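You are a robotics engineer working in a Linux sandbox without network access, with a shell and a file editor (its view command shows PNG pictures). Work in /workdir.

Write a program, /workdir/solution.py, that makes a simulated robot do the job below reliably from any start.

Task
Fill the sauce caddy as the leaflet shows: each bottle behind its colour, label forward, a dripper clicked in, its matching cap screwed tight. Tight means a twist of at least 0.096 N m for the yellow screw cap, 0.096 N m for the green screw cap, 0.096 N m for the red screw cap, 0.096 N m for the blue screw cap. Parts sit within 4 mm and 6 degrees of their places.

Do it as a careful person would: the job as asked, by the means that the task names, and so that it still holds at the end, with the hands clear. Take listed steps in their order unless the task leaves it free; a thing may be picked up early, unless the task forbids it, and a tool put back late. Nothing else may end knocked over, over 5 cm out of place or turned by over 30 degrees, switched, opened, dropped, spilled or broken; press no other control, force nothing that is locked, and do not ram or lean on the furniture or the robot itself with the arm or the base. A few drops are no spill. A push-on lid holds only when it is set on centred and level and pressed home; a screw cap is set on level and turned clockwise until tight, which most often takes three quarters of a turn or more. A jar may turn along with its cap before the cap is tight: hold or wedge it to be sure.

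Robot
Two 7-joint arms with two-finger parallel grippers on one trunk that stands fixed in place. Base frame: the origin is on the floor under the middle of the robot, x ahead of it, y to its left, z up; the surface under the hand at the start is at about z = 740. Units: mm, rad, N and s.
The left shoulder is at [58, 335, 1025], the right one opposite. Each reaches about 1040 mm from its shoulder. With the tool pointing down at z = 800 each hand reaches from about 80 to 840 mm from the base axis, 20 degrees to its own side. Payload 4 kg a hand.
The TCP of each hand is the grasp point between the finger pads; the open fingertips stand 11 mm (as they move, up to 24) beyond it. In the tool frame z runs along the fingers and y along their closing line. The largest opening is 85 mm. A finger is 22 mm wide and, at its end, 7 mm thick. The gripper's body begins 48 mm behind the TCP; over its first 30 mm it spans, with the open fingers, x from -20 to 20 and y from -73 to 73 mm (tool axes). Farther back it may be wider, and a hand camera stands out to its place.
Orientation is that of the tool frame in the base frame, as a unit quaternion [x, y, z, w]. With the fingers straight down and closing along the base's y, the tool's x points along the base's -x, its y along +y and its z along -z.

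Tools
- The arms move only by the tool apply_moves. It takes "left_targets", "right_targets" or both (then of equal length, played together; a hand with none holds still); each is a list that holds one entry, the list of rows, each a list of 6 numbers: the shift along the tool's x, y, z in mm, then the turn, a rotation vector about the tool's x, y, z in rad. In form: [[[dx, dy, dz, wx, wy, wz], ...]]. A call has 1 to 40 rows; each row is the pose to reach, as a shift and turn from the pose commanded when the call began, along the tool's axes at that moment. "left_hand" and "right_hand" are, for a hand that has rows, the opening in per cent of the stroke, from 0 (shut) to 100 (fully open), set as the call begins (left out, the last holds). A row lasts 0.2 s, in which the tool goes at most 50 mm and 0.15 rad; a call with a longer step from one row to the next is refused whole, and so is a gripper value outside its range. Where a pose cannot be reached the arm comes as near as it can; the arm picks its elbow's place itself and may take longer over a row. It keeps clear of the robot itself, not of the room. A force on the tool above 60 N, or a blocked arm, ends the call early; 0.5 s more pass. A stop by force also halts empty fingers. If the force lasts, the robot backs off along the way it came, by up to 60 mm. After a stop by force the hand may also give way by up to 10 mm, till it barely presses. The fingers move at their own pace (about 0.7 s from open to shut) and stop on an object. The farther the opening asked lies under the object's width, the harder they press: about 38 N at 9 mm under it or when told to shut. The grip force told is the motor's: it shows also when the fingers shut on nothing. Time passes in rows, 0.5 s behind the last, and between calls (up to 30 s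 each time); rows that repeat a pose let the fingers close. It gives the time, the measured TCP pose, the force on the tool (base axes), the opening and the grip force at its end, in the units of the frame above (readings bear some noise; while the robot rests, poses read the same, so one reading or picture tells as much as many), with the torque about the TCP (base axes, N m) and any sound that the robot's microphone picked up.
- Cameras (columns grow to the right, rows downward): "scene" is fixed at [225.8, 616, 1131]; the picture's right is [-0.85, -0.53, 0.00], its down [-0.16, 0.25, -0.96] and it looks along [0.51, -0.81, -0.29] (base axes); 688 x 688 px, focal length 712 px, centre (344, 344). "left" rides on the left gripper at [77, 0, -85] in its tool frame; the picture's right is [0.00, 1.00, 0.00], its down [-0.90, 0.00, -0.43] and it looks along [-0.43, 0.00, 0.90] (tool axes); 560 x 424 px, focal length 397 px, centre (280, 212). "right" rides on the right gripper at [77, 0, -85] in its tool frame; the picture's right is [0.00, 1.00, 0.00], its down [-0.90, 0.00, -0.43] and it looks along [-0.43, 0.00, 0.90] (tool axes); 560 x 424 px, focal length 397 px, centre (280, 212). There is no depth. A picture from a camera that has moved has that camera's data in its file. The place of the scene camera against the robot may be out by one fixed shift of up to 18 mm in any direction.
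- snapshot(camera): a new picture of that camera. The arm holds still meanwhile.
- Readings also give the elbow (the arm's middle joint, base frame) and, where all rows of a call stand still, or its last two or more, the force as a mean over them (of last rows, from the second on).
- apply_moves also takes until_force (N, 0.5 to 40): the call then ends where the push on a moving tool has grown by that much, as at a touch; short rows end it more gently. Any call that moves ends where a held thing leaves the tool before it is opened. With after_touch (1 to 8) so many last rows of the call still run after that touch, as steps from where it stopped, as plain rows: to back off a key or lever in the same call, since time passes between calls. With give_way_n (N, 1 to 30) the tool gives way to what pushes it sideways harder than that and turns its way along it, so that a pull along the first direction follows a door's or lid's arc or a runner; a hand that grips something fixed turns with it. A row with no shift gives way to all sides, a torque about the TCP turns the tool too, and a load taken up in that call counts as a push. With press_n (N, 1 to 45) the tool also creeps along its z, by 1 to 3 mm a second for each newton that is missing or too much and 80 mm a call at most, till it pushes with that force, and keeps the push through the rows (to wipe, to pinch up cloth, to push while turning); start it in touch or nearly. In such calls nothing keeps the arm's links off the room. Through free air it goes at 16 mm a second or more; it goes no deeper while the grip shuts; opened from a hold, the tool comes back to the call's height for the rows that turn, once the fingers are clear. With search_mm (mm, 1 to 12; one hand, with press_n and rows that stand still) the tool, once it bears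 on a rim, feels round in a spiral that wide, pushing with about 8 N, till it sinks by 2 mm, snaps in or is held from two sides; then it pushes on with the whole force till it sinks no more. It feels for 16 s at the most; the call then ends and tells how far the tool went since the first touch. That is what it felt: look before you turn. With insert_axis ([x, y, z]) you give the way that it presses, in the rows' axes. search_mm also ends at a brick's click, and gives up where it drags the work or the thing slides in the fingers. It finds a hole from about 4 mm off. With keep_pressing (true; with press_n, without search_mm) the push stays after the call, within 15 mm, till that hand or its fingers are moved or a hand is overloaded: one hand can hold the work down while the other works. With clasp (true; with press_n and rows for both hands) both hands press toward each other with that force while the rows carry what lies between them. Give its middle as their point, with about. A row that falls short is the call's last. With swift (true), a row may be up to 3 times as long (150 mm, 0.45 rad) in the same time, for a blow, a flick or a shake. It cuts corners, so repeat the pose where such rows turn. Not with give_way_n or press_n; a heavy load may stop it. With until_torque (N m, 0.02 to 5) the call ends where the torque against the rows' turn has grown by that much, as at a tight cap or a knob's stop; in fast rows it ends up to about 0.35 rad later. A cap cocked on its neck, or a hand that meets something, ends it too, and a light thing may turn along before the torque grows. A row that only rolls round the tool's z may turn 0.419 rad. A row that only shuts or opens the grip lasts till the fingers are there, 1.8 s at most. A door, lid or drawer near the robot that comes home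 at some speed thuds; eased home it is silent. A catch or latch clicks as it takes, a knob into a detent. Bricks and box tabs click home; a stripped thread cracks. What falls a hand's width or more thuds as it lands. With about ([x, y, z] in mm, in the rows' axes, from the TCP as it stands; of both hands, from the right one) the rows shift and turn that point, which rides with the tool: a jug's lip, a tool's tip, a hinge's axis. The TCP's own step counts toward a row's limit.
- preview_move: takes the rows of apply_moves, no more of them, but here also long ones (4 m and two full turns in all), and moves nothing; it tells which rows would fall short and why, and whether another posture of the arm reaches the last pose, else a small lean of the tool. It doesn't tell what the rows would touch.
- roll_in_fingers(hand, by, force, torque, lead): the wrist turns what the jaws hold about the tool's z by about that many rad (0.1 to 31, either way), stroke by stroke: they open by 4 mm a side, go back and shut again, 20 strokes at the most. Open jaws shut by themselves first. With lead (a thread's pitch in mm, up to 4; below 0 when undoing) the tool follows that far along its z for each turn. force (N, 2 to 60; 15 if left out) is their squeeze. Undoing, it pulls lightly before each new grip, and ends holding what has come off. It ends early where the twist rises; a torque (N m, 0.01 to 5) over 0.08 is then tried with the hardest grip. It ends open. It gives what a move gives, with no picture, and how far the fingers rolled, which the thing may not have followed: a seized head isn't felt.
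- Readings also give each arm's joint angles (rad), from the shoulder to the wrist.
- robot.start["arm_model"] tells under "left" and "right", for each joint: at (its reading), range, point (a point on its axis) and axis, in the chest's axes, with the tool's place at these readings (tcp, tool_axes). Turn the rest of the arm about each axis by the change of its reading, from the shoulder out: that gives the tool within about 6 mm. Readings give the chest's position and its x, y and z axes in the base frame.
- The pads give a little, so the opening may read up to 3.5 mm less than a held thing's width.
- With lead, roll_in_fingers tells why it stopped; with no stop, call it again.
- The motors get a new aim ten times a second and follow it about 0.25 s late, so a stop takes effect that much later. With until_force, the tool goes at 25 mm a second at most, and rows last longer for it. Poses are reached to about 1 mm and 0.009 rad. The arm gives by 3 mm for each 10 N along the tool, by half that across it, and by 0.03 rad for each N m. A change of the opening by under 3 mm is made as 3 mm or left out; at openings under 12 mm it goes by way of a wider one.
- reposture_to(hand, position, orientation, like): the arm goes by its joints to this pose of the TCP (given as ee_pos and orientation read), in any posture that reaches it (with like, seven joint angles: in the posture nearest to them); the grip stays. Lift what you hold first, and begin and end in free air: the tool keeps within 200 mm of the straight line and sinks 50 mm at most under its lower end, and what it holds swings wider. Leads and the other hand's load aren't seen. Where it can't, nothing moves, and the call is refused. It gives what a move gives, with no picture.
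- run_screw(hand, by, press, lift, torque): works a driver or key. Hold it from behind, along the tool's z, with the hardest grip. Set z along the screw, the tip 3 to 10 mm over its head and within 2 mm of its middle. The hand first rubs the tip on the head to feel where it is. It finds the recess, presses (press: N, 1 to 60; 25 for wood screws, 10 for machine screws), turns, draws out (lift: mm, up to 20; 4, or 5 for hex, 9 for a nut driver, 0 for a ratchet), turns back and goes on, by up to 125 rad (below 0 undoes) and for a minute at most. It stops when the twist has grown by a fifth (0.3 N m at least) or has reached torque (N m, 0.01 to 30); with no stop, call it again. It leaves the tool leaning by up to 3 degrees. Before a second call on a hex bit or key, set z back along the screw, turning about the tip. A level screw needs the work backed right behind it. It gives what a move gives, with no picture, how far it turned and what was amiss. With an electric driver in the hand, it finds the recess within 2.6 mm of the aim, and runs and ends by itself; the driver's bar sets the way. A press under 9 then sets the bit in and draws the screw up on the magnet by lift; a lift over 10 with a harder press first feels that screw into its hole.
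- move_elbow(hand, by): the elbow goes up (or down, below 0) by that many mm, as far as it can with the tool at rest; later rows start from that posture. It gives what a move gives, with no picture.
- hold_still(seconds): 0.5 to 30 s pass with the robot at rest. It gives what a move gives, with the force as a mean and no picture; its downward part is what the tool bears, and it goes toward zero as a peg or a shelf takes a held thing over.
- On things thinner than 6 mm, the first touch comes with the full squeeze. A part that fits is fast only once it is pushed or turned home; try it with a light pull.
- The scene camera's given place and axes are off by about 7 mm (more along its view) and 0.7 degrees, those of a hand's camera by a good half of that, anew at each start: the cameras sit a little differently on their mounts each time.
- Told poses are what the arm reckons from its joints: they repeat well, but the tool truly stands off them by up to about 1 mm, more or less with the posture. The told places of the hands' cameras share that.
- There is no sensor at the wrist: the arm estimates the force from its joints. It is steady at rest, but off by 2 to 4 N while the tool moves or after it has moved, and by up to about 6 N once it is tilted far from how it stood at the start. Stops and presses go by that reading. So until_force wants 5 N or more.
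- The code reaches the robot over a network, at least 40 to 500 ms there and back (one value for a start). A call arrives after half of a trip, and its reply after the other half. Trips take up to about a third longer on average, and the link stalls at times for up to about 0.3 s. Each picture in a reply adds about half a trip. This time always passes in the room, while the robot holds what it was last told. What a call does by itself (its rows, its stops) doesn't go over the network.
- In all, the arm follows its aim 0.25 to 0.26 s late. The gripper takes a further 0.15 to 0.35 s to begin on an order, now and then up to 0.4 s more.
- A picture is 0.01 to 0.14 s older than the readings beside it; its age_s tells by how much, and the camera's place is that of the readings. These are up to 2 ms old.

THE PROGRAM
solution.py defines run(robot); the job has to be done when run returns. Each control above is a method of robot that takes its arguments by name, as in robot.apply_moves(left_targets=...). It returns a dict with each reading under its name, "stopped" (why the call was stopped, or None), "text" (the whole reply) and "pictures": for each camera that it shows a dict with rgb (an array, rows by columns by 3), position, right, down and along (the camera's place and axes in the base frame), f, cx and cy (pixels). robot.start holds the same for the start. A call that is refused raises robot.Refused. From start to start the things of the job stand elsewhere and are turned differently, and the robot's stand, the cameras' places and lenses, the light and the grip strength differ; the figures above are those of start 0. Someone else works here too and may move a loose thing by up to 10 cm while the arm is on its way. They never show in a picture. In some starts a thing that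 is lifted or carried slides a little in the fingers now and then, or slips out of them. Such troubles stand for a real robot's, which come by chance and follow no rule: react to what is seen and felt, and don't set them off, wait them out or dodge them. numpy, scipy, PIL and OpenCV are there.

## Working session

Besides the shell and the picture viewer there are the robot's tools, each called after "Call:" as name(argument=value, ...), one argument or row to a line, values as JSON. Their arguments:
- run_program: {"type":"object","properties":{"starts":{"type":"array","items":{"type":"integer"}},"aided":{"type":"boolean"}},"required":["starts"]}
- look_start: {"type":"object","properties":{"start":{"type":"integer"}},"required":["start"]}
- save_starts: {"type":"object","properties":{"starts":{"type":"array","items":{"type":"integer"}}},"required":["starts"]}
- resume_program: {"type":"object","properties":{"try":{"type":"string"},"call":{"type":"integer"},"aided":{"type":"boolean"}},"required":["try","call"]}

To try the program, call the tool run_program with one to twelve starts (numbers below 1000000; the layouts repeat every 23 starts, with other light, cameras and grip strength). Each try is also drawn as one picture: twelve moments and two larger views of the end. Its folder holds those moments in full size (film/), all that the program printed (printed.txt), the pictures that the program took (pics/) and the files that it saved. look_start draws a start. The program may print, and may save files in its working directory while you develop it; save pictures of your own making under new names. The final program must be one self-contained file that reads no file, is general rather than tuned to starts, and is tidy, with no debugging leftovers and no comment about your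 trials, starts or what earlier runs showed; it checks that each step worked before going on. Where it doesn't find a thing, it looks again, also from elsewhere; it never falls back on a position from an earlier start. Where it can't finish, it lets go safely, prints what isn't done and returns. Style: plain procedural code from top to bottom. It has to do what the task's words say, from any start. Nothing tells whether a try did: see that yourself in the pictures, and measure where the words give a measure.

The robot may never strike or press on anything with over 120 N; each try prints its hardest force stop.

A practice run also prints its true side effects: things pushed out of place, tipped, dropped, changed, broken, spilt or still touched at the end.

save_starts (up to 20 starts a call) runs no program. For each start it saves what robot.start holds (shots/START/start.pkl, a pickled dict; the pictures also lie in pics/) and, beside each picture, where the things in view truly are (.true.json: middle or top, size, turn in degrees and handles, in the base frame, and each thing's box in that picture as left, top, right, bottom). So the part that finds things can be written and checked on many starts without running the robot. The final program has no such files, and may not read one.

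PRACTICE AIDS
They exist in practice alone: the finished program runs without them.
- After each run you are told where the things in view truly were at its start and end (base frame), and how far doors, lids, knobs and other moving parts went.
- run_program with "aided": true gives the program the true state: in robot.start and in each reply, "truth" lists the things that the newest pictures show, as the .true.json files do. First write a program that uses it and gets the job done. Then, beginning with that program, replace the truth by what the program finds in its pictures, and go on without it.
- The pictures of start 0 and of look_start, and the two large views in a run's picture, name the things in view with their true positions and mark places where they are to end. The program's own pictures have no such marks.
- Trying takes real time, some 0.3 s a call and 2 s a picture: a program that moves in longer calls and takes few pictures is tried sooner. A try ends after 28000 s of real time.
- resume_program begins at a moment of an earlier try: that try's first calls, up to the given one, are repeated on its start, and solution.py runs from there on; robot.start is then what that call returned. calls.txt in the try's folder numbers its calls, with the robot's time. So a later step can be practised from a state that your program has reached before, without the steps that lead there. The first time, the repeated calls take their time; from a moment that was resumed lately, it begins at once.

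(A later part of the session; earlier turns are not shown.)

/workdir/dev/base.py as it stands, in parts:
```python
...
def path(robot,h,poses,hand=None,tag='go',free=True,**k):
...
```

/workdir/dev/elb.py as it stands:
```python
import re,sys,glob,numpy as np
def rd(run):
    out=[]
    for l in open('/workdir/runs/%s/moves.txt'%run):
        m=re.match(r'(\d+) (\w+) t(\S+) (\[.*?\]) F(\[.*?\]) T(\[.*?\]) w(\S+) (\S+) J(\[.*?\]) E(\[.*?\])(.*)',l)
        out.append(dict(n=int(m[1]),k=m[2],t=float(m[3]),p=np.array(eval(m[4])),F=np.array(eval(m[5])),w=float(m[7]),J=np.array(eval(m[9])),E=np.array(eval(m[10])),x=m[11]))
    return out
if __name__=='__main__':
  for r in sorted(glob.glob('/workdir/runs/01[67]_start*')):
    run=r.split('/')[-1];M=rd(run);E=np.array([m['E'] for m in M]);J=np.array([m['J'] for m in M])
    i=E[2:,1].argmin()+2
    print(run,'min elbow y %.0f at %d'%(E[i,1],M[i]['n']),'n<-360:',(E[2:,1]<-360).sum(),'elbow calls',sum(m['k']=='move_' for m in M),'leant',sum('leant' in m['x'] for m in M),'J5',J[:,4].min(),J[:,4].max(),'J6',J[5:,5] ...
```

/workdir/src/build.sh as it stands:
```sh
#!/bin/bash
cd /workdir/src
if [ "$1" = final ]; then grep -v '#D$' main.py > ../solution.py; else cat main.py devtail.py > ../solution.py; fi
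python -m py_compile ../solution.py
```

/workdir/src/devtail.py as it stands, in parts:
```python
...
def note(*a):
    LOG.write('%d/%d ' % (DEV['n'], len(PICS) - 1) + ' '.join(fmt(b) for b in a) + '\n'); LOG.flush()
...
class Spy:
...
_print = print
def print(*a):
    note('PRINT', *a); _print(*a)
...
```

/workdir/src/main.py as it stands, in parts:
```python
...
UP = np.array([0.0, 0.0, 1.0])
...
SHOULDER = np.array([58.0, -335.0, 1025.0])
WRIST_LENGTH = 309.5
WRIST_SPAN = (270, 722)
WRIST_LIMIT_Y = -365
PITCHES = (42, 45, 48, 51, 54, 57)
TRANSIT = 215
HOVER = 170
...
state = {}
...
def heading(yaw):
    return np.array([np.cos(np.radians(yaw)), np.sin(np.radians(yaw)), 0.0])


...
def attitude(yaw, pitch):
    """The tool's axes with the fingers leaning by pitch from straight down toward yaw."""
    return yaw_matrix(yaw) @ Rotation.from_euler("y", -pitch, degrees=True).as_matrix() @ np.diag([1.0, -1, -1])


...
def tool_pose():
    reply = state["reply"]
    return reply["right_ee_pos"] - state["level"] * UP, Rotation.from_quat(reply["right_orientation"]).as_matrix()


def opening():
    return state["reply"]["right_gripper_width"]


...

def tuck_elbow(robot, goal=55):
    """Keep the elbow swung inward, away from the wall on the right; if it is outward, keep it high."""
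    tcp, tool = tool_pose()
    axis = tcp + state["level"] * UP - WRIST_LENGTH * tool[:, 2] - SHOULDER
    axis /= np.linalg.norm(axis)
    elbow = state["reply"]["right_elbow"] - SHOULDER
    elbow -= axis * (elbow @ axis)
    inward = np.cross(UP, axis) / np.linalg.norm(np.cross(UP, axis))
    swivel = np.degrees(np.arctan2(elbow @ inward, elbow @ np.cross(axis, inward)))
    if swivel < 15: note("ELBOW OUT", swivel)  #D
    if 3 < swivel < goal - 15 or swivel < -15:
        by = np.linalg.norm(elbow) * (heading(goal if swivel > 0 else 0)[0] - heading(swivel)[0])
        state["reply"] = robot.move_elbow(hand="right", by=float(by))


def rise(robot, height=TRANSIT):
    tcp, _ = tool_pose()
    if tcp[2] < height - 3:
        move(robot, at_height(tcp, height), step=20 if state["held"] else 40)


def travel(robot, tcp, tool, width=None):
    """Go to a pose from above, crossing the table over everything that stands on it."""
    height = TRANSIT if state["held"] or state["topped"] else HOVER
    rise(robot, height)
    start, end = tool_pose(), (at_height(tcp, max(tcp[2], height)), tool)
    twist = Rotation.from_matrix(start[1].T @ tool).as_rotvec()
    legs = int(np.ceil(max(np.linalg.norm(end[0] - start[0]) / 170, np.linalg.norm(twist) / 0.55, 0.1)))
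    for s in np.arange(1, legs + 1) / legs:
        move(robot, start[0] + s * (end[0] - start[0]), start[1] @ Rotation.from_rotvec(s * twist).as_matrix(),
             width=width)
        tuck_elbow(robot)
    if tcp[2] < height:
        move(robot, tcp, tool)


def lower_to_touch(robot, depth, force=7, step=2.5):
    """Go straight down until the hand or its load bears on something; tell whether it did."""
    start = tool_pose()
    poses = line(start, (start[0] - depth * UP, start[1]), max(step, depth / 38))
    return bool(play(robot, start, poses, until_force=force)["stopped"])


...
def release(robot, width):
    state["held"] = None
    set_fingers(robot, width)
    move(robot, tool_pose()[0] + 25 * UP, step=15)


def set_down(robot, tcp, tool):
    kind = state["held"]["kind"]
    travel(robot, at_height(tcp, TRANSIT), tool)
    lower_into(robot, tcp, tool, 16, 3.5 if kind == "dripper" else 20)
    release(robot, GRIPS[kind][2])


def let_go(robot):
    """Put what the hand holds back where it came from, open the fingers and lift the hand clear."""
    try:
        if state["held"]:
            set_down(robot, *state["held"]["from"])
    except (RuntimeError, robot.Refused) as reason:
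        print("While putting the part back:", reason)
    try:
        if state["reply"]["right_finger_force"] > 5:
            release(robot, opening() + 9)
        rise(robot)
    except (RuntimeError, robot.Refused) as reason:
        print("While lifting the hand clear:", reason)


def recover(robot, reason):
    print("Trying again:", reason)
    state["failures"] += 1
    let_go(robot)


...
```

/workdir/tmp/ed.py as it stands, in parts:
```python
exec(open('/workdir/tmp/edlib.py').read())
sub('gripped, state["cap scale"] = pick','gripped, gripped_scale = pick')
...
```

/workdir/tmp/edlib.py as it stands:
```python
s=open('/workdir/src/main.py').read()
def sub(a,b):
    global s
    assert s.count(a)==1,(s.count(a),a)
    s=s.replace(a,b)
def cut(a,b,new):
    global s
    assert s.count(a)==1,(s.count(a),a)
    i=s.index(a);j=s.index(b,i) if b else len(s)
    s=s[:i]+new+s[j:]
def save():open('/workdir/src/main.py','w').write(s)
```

```bash
cd /workdir; sed -n '1,34p' runs/017_start9/moves.txt | sed 's/ F\[[^]]*\] T\[[^]]*\]//' | cut -c1-150; grep -n reposture runs/007_start0/calls.txt | head -3 | cut -c1-300; for r in runs/017_start*; do python - $r <<'E'
import sys
sys.path.insert(0,'/workdir/dev')
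from elb import *
M=rd(sys.argv[1].split('/')[-1]);print(sys.argv[1],[(m['n'],m['J'][5]) for m in M if m['J'][5]<0.35][:12])
E
done 2>&1 | sed 's/np.float64//g' | cut -c1-260
```

```text
1 apply t2.8 [510.7, -184.8, 1016.1] w85.3 0.1 J[-0.22, 0.571, -0.904, 1.401, 0.447, 1.382, 2.454] E[276.0, -386.1, 1382.0]  
2 apply t4.6 [510.4, -184.4, 1016.0] w85.3 0.0 J[0.539, 0.422, 0.349, 1.435, -0.145, 1.309, 1.389] E[212.9, -245.0, 1408.0]  
3 apply t6.4 [511.0, -184.4, 1015.8] w85.3 0.0 J[1.066, 0.824, 1.566, 1.454, -0.826, 1.644, 0.412] E[220.9, -62.1, 1305.9]  
4 apply t7.8 [548.8, -232.6, 1023.5] w85.3 0.1 J[1.162, 0.757, 1.686, 1.693, -0.923, 1.3, 0.602] E[188.0, -65.0, 1326.0]  
5 apply t9.1 [588.1, -279.8, 1029.8] w85.3 0.3 J[1.194, 0.675, 1.7, 1.941, -1.19, 0.925, 0.929] E[170.1, -85.0, 1349.1]  
7 apply t10.8 [686.6, -289.2, 1030.0] w85.3 0.0 J[0.78, 0.841, 1.478, 1.4, -1.091, 1.257, 0.634] E[294.0, -114.0, 1299.9]  
9 apply t12.5 [686.6, -200.5, 1029.9] w85.3 0.0 J[0.913, 0.876, 1.491, 1.347, -1.08, 1.265, 0.501] E[269.0, -78.0, 1288.9]  
10 apply t13.8 [686.2, -111.8, 1030.3] w85.3 0.0 J[1.004, 0.927, 1.492, 1.237, -1.082, 1.295, 0.349] E[252.0, -49.0, 1272.1]  
12 apply t15.5 [680.2, -24.6, 1030.8] w85.3 0.3 J[1.073, 0.955, 1.466, 1.148, -1.108, 1.29, 0.314] E[234.9, -30.0, 1263.0]  
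13 apply t17.0 [673.6, 61.0, 1029.7] w85.3 0.1 J[1.11, 0.99, 1.424, 1.025, -1.134, 1.279, 0.284] E[227.9, -16.9, 1251.0]  
15 apply t18.7 [553.9, 100.7, 1030.8] w85.3 0.0 J[1.464, 0.929, 1.529, 1.316, -1.052, 1.213, 0.234] E[108.1, 8.0, 1272.0]  
17 apply t20.3 [553.7, 4.8, 1030.8] w85.3 0.1 J[1.485, 0.859, 1.604, 1.543, -1.033, 1.157, 0.382] E[100.1, -9.9, 1294.8]  
18 apply t21.7 [552.5, -94.4, 1030.3] w85.3 0.2 J[1.454, 0.775, 1.667, 1.723, -1.012, 1.096, 0.529] E[107.1, -35.0, 1321.1]  
20 apply t26.1 [608.5, -24.9, 968.6] w85.3 0.1 J[1.454, 1.063, 1.602, 1.632, -1.169, 0.941, 0.208] E[114.8, 37.0, 1224.0]  
21 apply t27.7 [663.8, 45.2, 910.4] w85.3 0.1 J[1.41, 1.37, 1.639, 1.346, -1.155, 0.93, -0.332] E[138.0, 76.0, 1102.1]  
23 apply t29.5 [712.6, 82.4, 910.7] w85.3 0.1 J[1.292, 1.255, 1.44, 1.333, -1.396, 0.747, 0.232] E[181.0, 53.0, 1150.0]  
25 apply t31.6 [694.8, -0.9, 909.9] w85.3 0.2 J[1.304, 1.4, 1.67, 1.25, -1.096, 1.012, -0.49] E[182.2, 68.0, 1089.8]  
27 apply t35.5 [669.3, -155.4, 909.7] w85.3 0.1 J[1.131, 0.84, 1.052, 1.815, -1.077, 0.274, 0.283] E[202.9, -47.0, 1302.1]  
28 apply t37.6 [644.4, -310.0, 910.1] w85.3 0.0 J[-0.094, 0.496, -0.175, 2.039, -0.588, -0.148, 0.613] E[257.9, -353.8, 1395.1]  
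30 apply t39.3 [518.4, -309.9, 911.6] w85.3 0.1 J[0.325, 0.281, 0.346, 2.197, -0.525, 0.211, 0.511] E[175.0, -298.0, 1428.0]  
31 move_ t42.9 [518.2, -310.1, 910.7] w85.3 0.0 J[1.047, 0.843, 1.646, 2.217, -1.433, 1.038, 1.34] E[230.0, -61.0, 1300.0]  
33 apply t44.4 [558.5, -232.0, 910.9] w85.3 0.0 J[1.171, 0.909, 1.587, 2.19, -1.639, 0.99, 1.347] E[202.0, -25.0, 1277.8]  
34 apply t45.9 [597.3, -153.6, 910.3] w85.3 0.0 J[1.251, 1.0, 1.518, 2.124, -1.852, 0.951, 1.36] E[183.0, 6.0, 1246.9]  
36 apply t47.8 [492.8, -104.1, 911.8] w85.3 0.0 J[1.491, 0.897, 1.618, 2.119, -1.403, 0.997, 1.08] E[99.0, 1.0, 1282.1]  
38 apply t49.8 [610.7, -196.4, 910.4] w85.3 0.0 J[1.122, 0.949, 1.492, 2.009, -1.623, 0.97, 1.248] E[220.0, -23.0, 1264.0]  
39 apply t51.7 [726.9, -289.0, 910.4] w85.3 0.1 J[0.813, 1.065, 1.405, 1.789, -1.803, 0.956, 1.223] E[323.0, -68.1, 1223.0]  
41 apply t53.5 [600.8, -286.0, 910.8] w85.3 0.0 J[0.951, 0.932, 1.527, 1.962, -1.445, 1.068, 1.155] E[267.9, -58.2, 1270.0]  
43 apply t55.1 [709.2, -218.7, 910.3] w85.3 0.1 J[0.948, 1.059, 1.415, 1.819, -1.796, 0.935, 1.206] E[283.9, -35.9, 1225.0]  
45 apply t56.9 [590.6, -185.3, 911.1] w85.3 0.1 J[1.148, 0.946, 1.524, 1.939, -1.433, 1.038, 1.059] E[211.9, -20.0, 1265.9]  
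47 apply t59.2 [708.4, -71.0, 909.4] w85.3 0.1 J[1.243, 1.314, 1.618, 1.491, -1.358, 0.908, 0.061] E[202.9, 53.0, 1125.0]  
49 apply t60.9 [677.3, -190.8, 909.4] w56.4 0.1 J[1.148, 1.061, 1.431, 1.854, -1.607, 0.709, 0.77] E[221.0, 3.0, 1225.0]  
50 apply t62.5 [645.3, -311.6, 912.2] w56.4 0.1 J[0.913, 0.962, 1.449, 2.065, -1.847, 0.918, 1.4] E[282.0, -60.9, 1260.0]  
52 apply t63.6 [634.7, -312.6, 910.0] w56.4 0.0 J[0.93, 0.958, 1.456, 2.1, -1.855, 0.913, 1.415] E[277.2, -57.9, 1262.1]  
53 apply t67.6 [635.3, -312.4, 829.5] w55.9 0.0 J[0.866, 1.143, 1.328, 2.15, -2.14, 0.979, 1.566] E[317.9, -43.0, 1193.9]  
23:23 53.9 s reposture_to
28:28 68.7 s reposture_to
runs/017_start0 [(104, (0.251)), (105, (-0.278)), (106, (-0.258)), (107, (-0.26)), (109, (-0.244)), (110, (-0.45)), (111, (-0.466)), (112, (-0.487)), (114, (-0.487)), (116, (-0.136)), (117, (-0.176)), (118, (-0.906))]
runs/017_start12 [(105, (0.183))]
runs/017_start13 []
runs/017_start14 []
runs/017_start15 [(158, (0.346)), (190, (0.344)), (192, (0.234)), (193, (0.113)), (194, (0.033)), (195, (0.042)), (197, (0.038))]
runs/017_start16 [(144, (0.328)), (203, (0.278))]
runs/017_start17 [(49, (0.305))]
runs/017_start18 []
runs/017_start6 [(805, (0.328))]
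runs/017_start9 [(27, (0.274)), (28, (-0.148)), (30, (0.211)), (165, (0.267)), (681, (0.314))]
```

```bash
cd /workdir; for s in 6 16 17; do echo == $s; grep -E 'PRINT|aside' runs/017_start$s/notes.txt | cut -c1-200; done; for s in 6 16; do grep -B3 -A2 -iE "slip|left the|thud" runs/017_start$s/moves.txt | sed 's/ T\[[^]]*\]//;s/J\[[^]]*\] E\[[^]]*\]//' | cut -c1-260 | head -14; done; grep -h "cap front" runs/017_start*/notes.txt | awk '{printf "%.2f ", $4-$5} END {print ""}'; for s in 6 9 0 12 13 14 15 16 17 18; do echo -n "$s: "; grep -E "into cap|cap front" runs/017_start$s/notes.txt | awk '{ if ($2=="cap") printf "|"; else printf "x"} END {print ""}'; done; grep -h "cap done" runs/017_start*/notes.txt | awk '{printf "%s %s/%s %s %s; ", $4,$5,$6,$7,$10} END {print ""}'
```

```text
== 6
45/16 aside (1.856 yellow [ 710 -310    0] 10 -27.011)
96/25 aside (2.721 blue [ 570 -270    0] 0 9.350)
107/27 PRINT Trying again: the neck slipped out of the fingers
138/39 aside (2.375 blue [ 570 -270    0] 0 12.086)
747/103 PRINT Trying again: the blue cap has slid in the fingers and may not be level
884/115 PRINT Done: four bottles are in their pockets, with drippers clicked in and caps tight.
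== 16
114/32 PRINT Trying again: the bottle slipped out of the fingers
609/91 PRINT Trying again: the red cap has slid in the fingers and may not be level
858/109 PRINT Done: four bottles are in their pockets, with drippers clicked in and caps tight.
== 17
295/63 PRINT Trying again: the cap is not between the fingers
790/93 PRINT Done: four bottles are in their pockets, with drippers clicked in and caps tight.
103 apply t141.5 [556.1, -248.1, 869.3] F[0.4, -1.6, 2.0] w34.3 0.2   
104 apply t142.7 [556.4, -247.7, 863.5] F[1.0, -1.6, 2.7] w34.3 0.0   
106 apply t144.0 [556.4, -247.9, 863.5] F[1.0, -1.8, 2.7] w19.9 35.7   
107 apply t145.3 [555.7, -248.6, 928.6] F[0.3, -0.5, 0.1] w0.0 25.6  stopped in row 5 (right hand): the held thing left the tool; the commanded pose is now the measured one 
108 apply t146.3 [556.2, -248.7, 928.8] F[1.0, -0.2, 1.3] w10.1 0.1   
109 apply t147.5 [555.8, -248.8, 953.4] F[0.9, -0.2, 1.4] w10.1 0.1   
109 apply t155.4 [711.0, -203.4, 822.2] F[2.4, 1.6, 1.8] w56.4 0.1   
110 apply t156.4 [711.6, -202.2, 817.1] F[1.0, 1.2, 0.3] w56.4 0.1   
112 apply t158.7 [711.2, -202.9, 817.0] F[0.8, 1.6, 1.2] w42.0 36.9   
114 apply t160.9 [711.1, -202.4, 895.8] F[2.7, 0.9, 1.0] w25.2 1.6  stopped in row 7 (right hand): the held thing left the tool; the commanded pose is now the measured one 
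115 apply t162.2 [711.4, -202.9, 955.3] F[1.0, 1.4, 1.4] w0.0 29.0   
116 apply t164.0 [602.8, -264.0, 1015.6] F[0.5, 1.0, -0.5] w85.2 0.1   
0.06 -0.09 -0.10 0.13 -0.08 0.00 -0.02 0.12 -0.11 0.00 -0.04 0.22 -0.01 0.12 0.04 0.15 -0.10 -0.02 -0.03 -0.10 -0.07 -1.00 -0.10 -0.05 0.18 -0.11 -0.04 -0.07 0.07 -0.11 0.02 -0.04 0.22 -0.06 0.07 -2.18 0.19 0.05 -0.13 0.02 0.13 
6: |xx|x|x|x|x
9: |x|x|x|x
0: |xx|xx|xx
12: |x|x|x|x
13: |xx|xxxx|xx|xxxxxxx
14: |x|x|xx|xx
15: |xx|x|x|xx
16: |x|xxxxx|x|x|x
17: |x|x|x|x
18: |x|x|xx|x
yellow 16/15 0.219 147.42]; green 13/12 0.215 147.66]; blue 12/11 0.268 147.67]; yellow 14/13 0.343 148.29]; green 12/11 0.333 148.08]; red 12/11 0.162 147.67]; blue 12/11 0.263 147.92]; yellow 12/11 0.307 146.37]; green 12/11 0.249 146.39]; red 12/11 0.340 146.76]; blue 12/11 0.320 146.99]; yellow 12/11 0.452 147.55]; green 12/11 0.355 147.; red 12/11 0.271 147.37]; blue 12/11 0.460 147.32]; yellow 16/15 0.543 146.26]; green 13/12 0.387 145.95]; red 12/11 0.341 148.08]; blue 12/11 0.429 147.25]; yellow 16/15 0.120 147.64]; green 13/12 0.310 146.73]; red 12/11 0.286 147.45]; blue 12/11 0.167 147.88]; yellow 16/15 0.425 147.32]; green 13/12 0.388 147.67]; red 12/11 0.178 147.41]; blue 12/11 0.389 147.35]; yellow 13/12 0.194 145.99]; green 12/11 0.325 146.08]; red 12/11 0.250 146.4; blue 12/11 0.197 146.67]; yellow 15/14 0.304 146.97]; green 12/11 0.269 145.95]; red 12/11 0.347 146.68]; blue 12/11 0.360 147.77]; yellow 16/15 0.232 146.08]; green 13/12 0.202 143.15]; red 12/11 0.429 146.07]; blue 12/11 0.222 147.62]; 
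```

```bash
cd /workdir; python - <<'E'
exec(open('/workdir/tmp/edlib.py').read())
cut('def tuck_elbow(','def rise(','''def tuck_elbow(robot, least=55):
    """Keep the elbow swung inward, away from the wall on the right, and low enough for the wrist to stay bent."""
    tcp, tool = tool_pose()
    reply = state["reply"]
    axis = tcp + state["level"] * UP - WRIST_LENGTH * tool[:, 2] - SHOULDER
    axis /= np.linalg.norm(axis)
    elbow = reply["right_elbow"] - SHOULDER
    elbow -= axis * (elbow @ axis)
    inward = np.cross(UP, axis) / np.linalg.norm(np.cross(UP, axis))
    swivel = np.degrees(np.arctan2(elbow @ inward, elbow @ np.cross(axis, inward)))
    bend = reply["right_joint angles"][5]
    goal = min(max(least, swivel + 70 * (0.9 - bend)), 88)
    if swivel < 25 or bend < 0.35: note("ELBOW OUT", swivel, bend)  #D
    if (swivel < 5 or bend < 0.1) and tcp[2] > HOVER - 10:
        state["reply"] = robot.reposture_to(hand="right", position=list(reply["right_ee_pos"]),
                                            orientation=list(reply["right_orientation"]), like=TUCKED)
    elif 5 <= swivel < goal - 12:
        by = np.linalg.norm(elbow) * (heading(goal)[0] - heading(swivel)[0])
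        state["reply"] = robot.move_elbow(hand="right", by=float(by))


''')
sub('''    rise(robot, height)
    start, end''','''    rise(robot, height)
    tuck_elbow(robot)
    start, end''')
sub('np.linalg.norm(end[0] - start[0]) / 170, np.linalg.norm(twist) / 0.55, 0.1)','np.linalg.norm(end[0] - start[0]) / 100, np.linalg.norm(twist) / 0.3, 0.1)')
sub('WRIST_LIMIT_Y = -365\n','WRIST_LIMIT_Y = -365\nTUCKED = [1.1, 1.1, 1.45, 1.75, -1.6, 0.9, 0.8]\n')
cut('def let_go(','def recover(','''def let_go(robot):
    """Put what the hand holds back where it came from, or else straight down, and lift the open hand clear."""
    for attempt in range(4):
        try:
            if state["held"] and attempt < 3:
                set_down(robot, *state["held"]["from"])
            elif state["held"]:
                lower_to_touch(robot, 180)
            if state["reply"]["right_finger_force"] > 5:
                release(robot, opening() + 9)
            rise(robot)
            return
        except (RuntimeError, robot.Refused) as reason:
            print("While letting go:", reason)


''')
save()
E
cat src/main.py src/devtail.py > solution.py; cat >> solution.py <<'E'

def run(robot):
    robot = Spy(robot)
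    state.update(reply=robot.start, level=740.0, mount=np.zeros(6), eye=np.array([77.0, 0, -85]), told=[], failures=0, held=None, topped=False)
    state['aim']=tool_pose()
    tuck_elbow(robot)
    _print(state['reply']['text'])
    tuck_elbow(robot)
    travel(robot, np.array([593,144,215.]), attitude(-2,57))
    travel(robot, np.array([809,137,215.]), attitude(-2,57))
    travel(robot, np.array([730,140,170.]), attitude(-2,57))
    travel(robot, np.array([722,-281,170.]), attitude(13,57))
    travel(robot, np.array([593,144,215.]), attitude(-2,57))
    travel(robot, np.array([752,-205,170.]), attitude(24,51))
    _print(open('moves.txt').read()[:0])
E
```

```text
(no output)
```

Call:
resume_program(
  try="017_start0",
  call=106,
)

```text
start 0: the program ran to its end; ended at 193 s after 24 calls; force stops 0; side effects: none; picture: runs/018_start0/film.png
truly, at the start (base frame, mm): sauce caddy middle [804.0, 36.0, 758.0], turned -92.0 degrees; yellow-label bottle middle [731.0, -277.0, 798.0], turned -76.0 degrees; green-label bottle middle [642.0, -189.0, 798.0], turned -106.0 degrees; red-label bottle middle [758.0, -201.0, 798.0], turned -66.0 degrees; blue-label bottle middle [663.0, -316.0, 798.0], turned -108.0 degrees; white dripper middle [640.0, 30.0, 760.0], turned 17.0 degrees; yellow screw cap middle [572.0, 40.0, 757.0], turned 6.0 degrees; white dripper middle [654.0, -16.0, 760.0], turned 17.0 degrees; green screw cap middle [564.0, -133.0, 757.0], turned 11.0 degrees; white dripper middle [668.0, -62.0, 760.0], turned 17.0 degrees; red screw cap middle [565.0, 122.0, 757.0], turned 18.0 degrees; white dripper middle [682.0, -108.0, 760.0], turned 17.0 degrees; blue screw cap middle [694.0, 126.0, 757.0], turned -4.0 degrees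; dripper stand middle [661.0, -39.0, 748.0], turned -73.0 degrees
truly, at the end (base frame, mm): sauce caddy middle [804.0, 36.0, 758.0], turned -92.0 degrees; yellow-label bottle middle [731.0, -277.0, 798.0], turned -76.0 degrees; green-label bottle middle [813.0, 71.0, 808.0], turned -92.0 degrees; red-label bottle middle [758.0, -201.0, 798.0], turned -66.0 degrees; blue-label bottle middle [809.0, -66.0, 808.0], turned -92.0 degrees; white dripper middle [640.0, 30.0, 760.0], turned 17.0 degrees; yellow screw cap middle [572.0, 40.0, 757.0], turned 6.0 degrees; white dripper middle [654.0, -16.0, 760.0], turned 17.0 degrees; green screw cap middle [564.0, -133.0, 757.0], turned 11.0 degrees; white dripper middle [668.0, -62.0, 760.0], turned 17.0 degrees; red screw cap middle [565.0, 122.0, 757.0], turned 18.0 degrees; white dripper middle [682.0, -108.0, 760.0], turned 17.0 degrees; blue screw cap middle [694.0, 126.0, 757.0], turned -4.0 degrees; dripper stand middle [661.0, -39.0, 748.0], turned -73.0 degrees; sauce caddy leaflet middle [1011.0, -87.0, 873.0], turned -90.0 degrees
clock: 157.4
left_ee_pos: [300.1, 329.5, 1199.9]
left_orientation: [-0.001, 1.0, 0.001, 0.001]
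left_ft_force: [-0.5, -1.0, -0.6]
left_ft_torque: [0.06, -0.2, -0.17]
left_gripper_width: 85.1
left_finger_force: 0.1
left_joint angles: [-1.506, 0.429, -2.173, 1.487, 0.37, 1.887, 2.55]
left_elbow: [56.1, 500.9, 1409.8]
right_ee_pos: [722.4, -281.7, 911.1]
right_orientation: [0.895, 0.104, 0.431, -0.048]
right_ft_force: [-1.2, 0.8, -0.4]
right_ft_torque: [0.12, -0.1, -0.16]
right_gripper_width: 56.3
right_finger_force: 0.0
right_joint angles: [0.777, 1.424, 1.731, 1.937, -2.258, 1.504, 1.398]
right_elbow: [366.0, -46.9, 1079.9]
chest position: [-0.1, -0.1, 1024.8]
chest axes: [[1.0, 0.0, 0.0], [0.0, 1.0, 0.0], [0.0, 0.0, 1.0]]
```

```bash
cd /workdir; cat runs/018_start0/moves.txt | sed 's/ F\[[^]]*\] T\[[^]]*\]//' | cut -c1-190; cat runs/018_start0/notes.txt; tail -26 runs/018_start0/calls.txt | head -4
```

```text
1 repos t157.4 [722.4, -281.7, 911.1] w56.3 0.0 J[0.777, 1.424, 1.731, 1.937, -2.258, 1.504, 1.398] E[366.0, -46.9, 1079.9]  
2 apply t158.7 [696.6, -195.8, 919.3] w56.3 0.0 J[1.037, 1.438, 1.778, 2.002, -2.201, 1.339, 1.215] E[283.9, 23.0, 1073.9]  
3 apply t160.8 [671.0, -112.0, 928.9] w56.3 0.1 J[1.276, 1.468, 1.819, 1.99, -2.108, 1.152, 0.969] E[193.9, 67.1, 1062.2]  
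4 apply t162.2 [645.0, -26.4, 937.6] w56.3 0.0 J[1.477, 1.489, 1.831, 1.885, -1.909, 0.96, 0.618] E[112.9, 87.1, 1053.0]  
5 apply t163.6 [618.4, 59.2, 946.2] w56.3 0.1 J[1.602, 1.524, 1.862, 1.705, -1.632, 0.885, 0.171] E[60.1, 90.9, 1037.8]  
6 apply t164.9 [594.0, 142.8, 955.5] w56.3 0.1 J[1.641, 1.576, 1.941, 1.44, -1.374, 0.97, -0.278] E[45.0, 91.2, 1017.0]  
7 apply t166.1 [665.5, 141.5, 955.3] w56.3 0.1 J[1.475, 1.552, 1.915, 1.272, -1.396, 0.941, -0.291] E[114.0, 88.0, 1027.0]  
8 apply t167.2 [737.0, 138.6, 954.6] w56.3 0.0 J[1.3, 1.534, 1.904, 1.056, -1.396, 0.929, -0.349] E[186.1, 72.0, 1033.8]  
9 apply t169.2 [808.7, 137.9, 955.1] w56.3 0.0 J[1.091, 1.511, 1.922, 0.738, -1.37, 0.942, -0.497] E[265.9, 36.9, 1043.9]  
10 apply t171.3 [731.2, 139.6, 910.2] w56.3 0.0 J[1.326, 1.607, 1.881, 1.108, -1.438, 0.873, -0.358] E[174.8, 75.0, 1003.0]  
11 apply t172.6 [729.2, 55.9, 910.3] w56.3 0.1 J[1.361, 1.567, 1.775, 1.454, -1.726, 0.778, 0.157] E[159.9, 79.0, 1019.8]  
12 apply t174.8 [726.8, -28.5, 909.7] w56.3 0.0 J[1.309, 1.55, 1.759, 1.696, -2.026, 0.876, 0.6] E[180.9, 73.0, 1026.9]  
13 apply t176.1 [725.3, -113.0, 909.8] w56.3 0.1 J[1.187, 1.555, 1.768, 1.883, -2.269, 1.089, 0.955] E[230.1, 55.1, 1025.1]  
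14 apply t177.5 [723.6, -196.8, 910.1] w56.3 0.0 J[1.005, 1.536, 1.768, 1.981, -2.374, 1.33, 1.201] E[297.1, 17.9, 1032.9]  
15 apply t179.0 [722.4, -282.0, 909.7] w56.3 0.1 J[0.777, 1.513, 1.745, 2.009, -2.431, 1.56, 1.405] E[368.9, -44.2, 1043.1]  
16 apply t181.1 [696.9, -196.9, 919.2] w56.3 0.1 J[1.04, 1.515, 1.787, 2.068, -2.353, 1.375, 1.244] E[283.9, 25.9, 1041.9]  
17 apply t182.5 [671.0, -111.1, 928.2] w56.3 0.0 J[1.29, 1.524, 1.826, 2.032, -2.204, 1.152, 0.972] E[189.0, 70.0, 1037.8]  
18 apply t183.9 [644.8, -26.8, 937.1] w56.3 0.0 J[1.485, 1.524, 1.84, 1.915, -1.972, 0.953, 0.639] E[108.8, 87.9, 1038.1]  
19 apply t185.2 [619.3, 59.2, 945.4] w56.3 0.1 J[1.606, 1.536, 1.859, 1.709, -1.637, 0.867, 0.164] E[59.1, 91.1, 1034.0]  
20 apply t186.6 [592.9, 143.4, 954.9] w56.3 0.1 J[1.641, 1.574, 1.941, 1.438, -1.368, 0.972, -0.286] E[44.0, 90.8, 1017.1]  
21 apply t188.8 [632.7, 57.2, 944.0] w56.3 0.0 J[1.576, 1.442, 1.759, 1.716, -1.689, 0.798, 0.34] E[70.9, 88.0, 1071.8]  
22 apply t190.1 [673.1, -30.9, 931.9] w56.3 0.0 J[1.372, 1.414, 1.742, 1.866, -2.044, 1.0, 0.881] E[154.9, 75.9, 1084.0]  
23 apply t191.7 [711.8, -117.4, 921.1] w56.3 0.0 J[1.103, 1.388, 1.702, 1.887, -2.197, 1.248, 1.223] E[257.9, 34.9, 1096.0]  
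24 apply t193.2 [752.0, -204.9, 910.8] w56.3 0.1 J[0.798, 1.372, 1.649, 1.768, -2.234, 1.464, 1.433] E[356.9, -41.8, 1101.9]  
0/-1 ELBOW OUT -17.040 -0.258
105 143.9 s apply_moves
106 145.7 s apply_moves
107 157.4 s reposture_to
108 158.7 s apply_moves
```

```bash
cd /workdir; src/build.sh; cat > src/brief.sh <<'E'
#!/bin/bash
# one line of checks per run
for r in /workdir/runs/$1_start*; do n=$(basename $r); echo -n "$n: "; grep -E "into cap|cap front" $r/notes.txt | awk '{ if ($2=="cap") printf "|"; else printf "x"} END {printf " "}'; grep -E "into bottle" $r/notes.txt | wc -l | tr '\n' ' ';  grep -E "into dripper" $r/notes.txt | wc -l | tr '\n' ' '; python - $n <<'P'
import sys
sys.path.insert(0,'/workdir/dev')
from elb import *
M=rd(sys.argv[1]);E=np.array([m['E'] for m in M]);J=np.array([m['J'] for m in M])
print('elbow y %.0f'%E[2:,1].min(),'J6 %.2f %.2f'%(J[:,5].min(),J[:,5].max()),'J5 %.2f'%J[:,4].min(),'J7 %.2f'%J[3:,6].max(),'repost',sum(m['k']=='repos' for m in M),'leant',sum('leant' in m['x'] for m in M),'Fmax %.0f'%max(np.linalg.norm(m['F']) for m in M),end=' ')
P
grep -h "cap done" $r/notes.txt | awk '{printf "%s/%s %.2f %.1f; ", $5,$6,$7,$10} END {print ""}'; done
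E
chmod +x src/brief.sh
```

```text
(no output)
```

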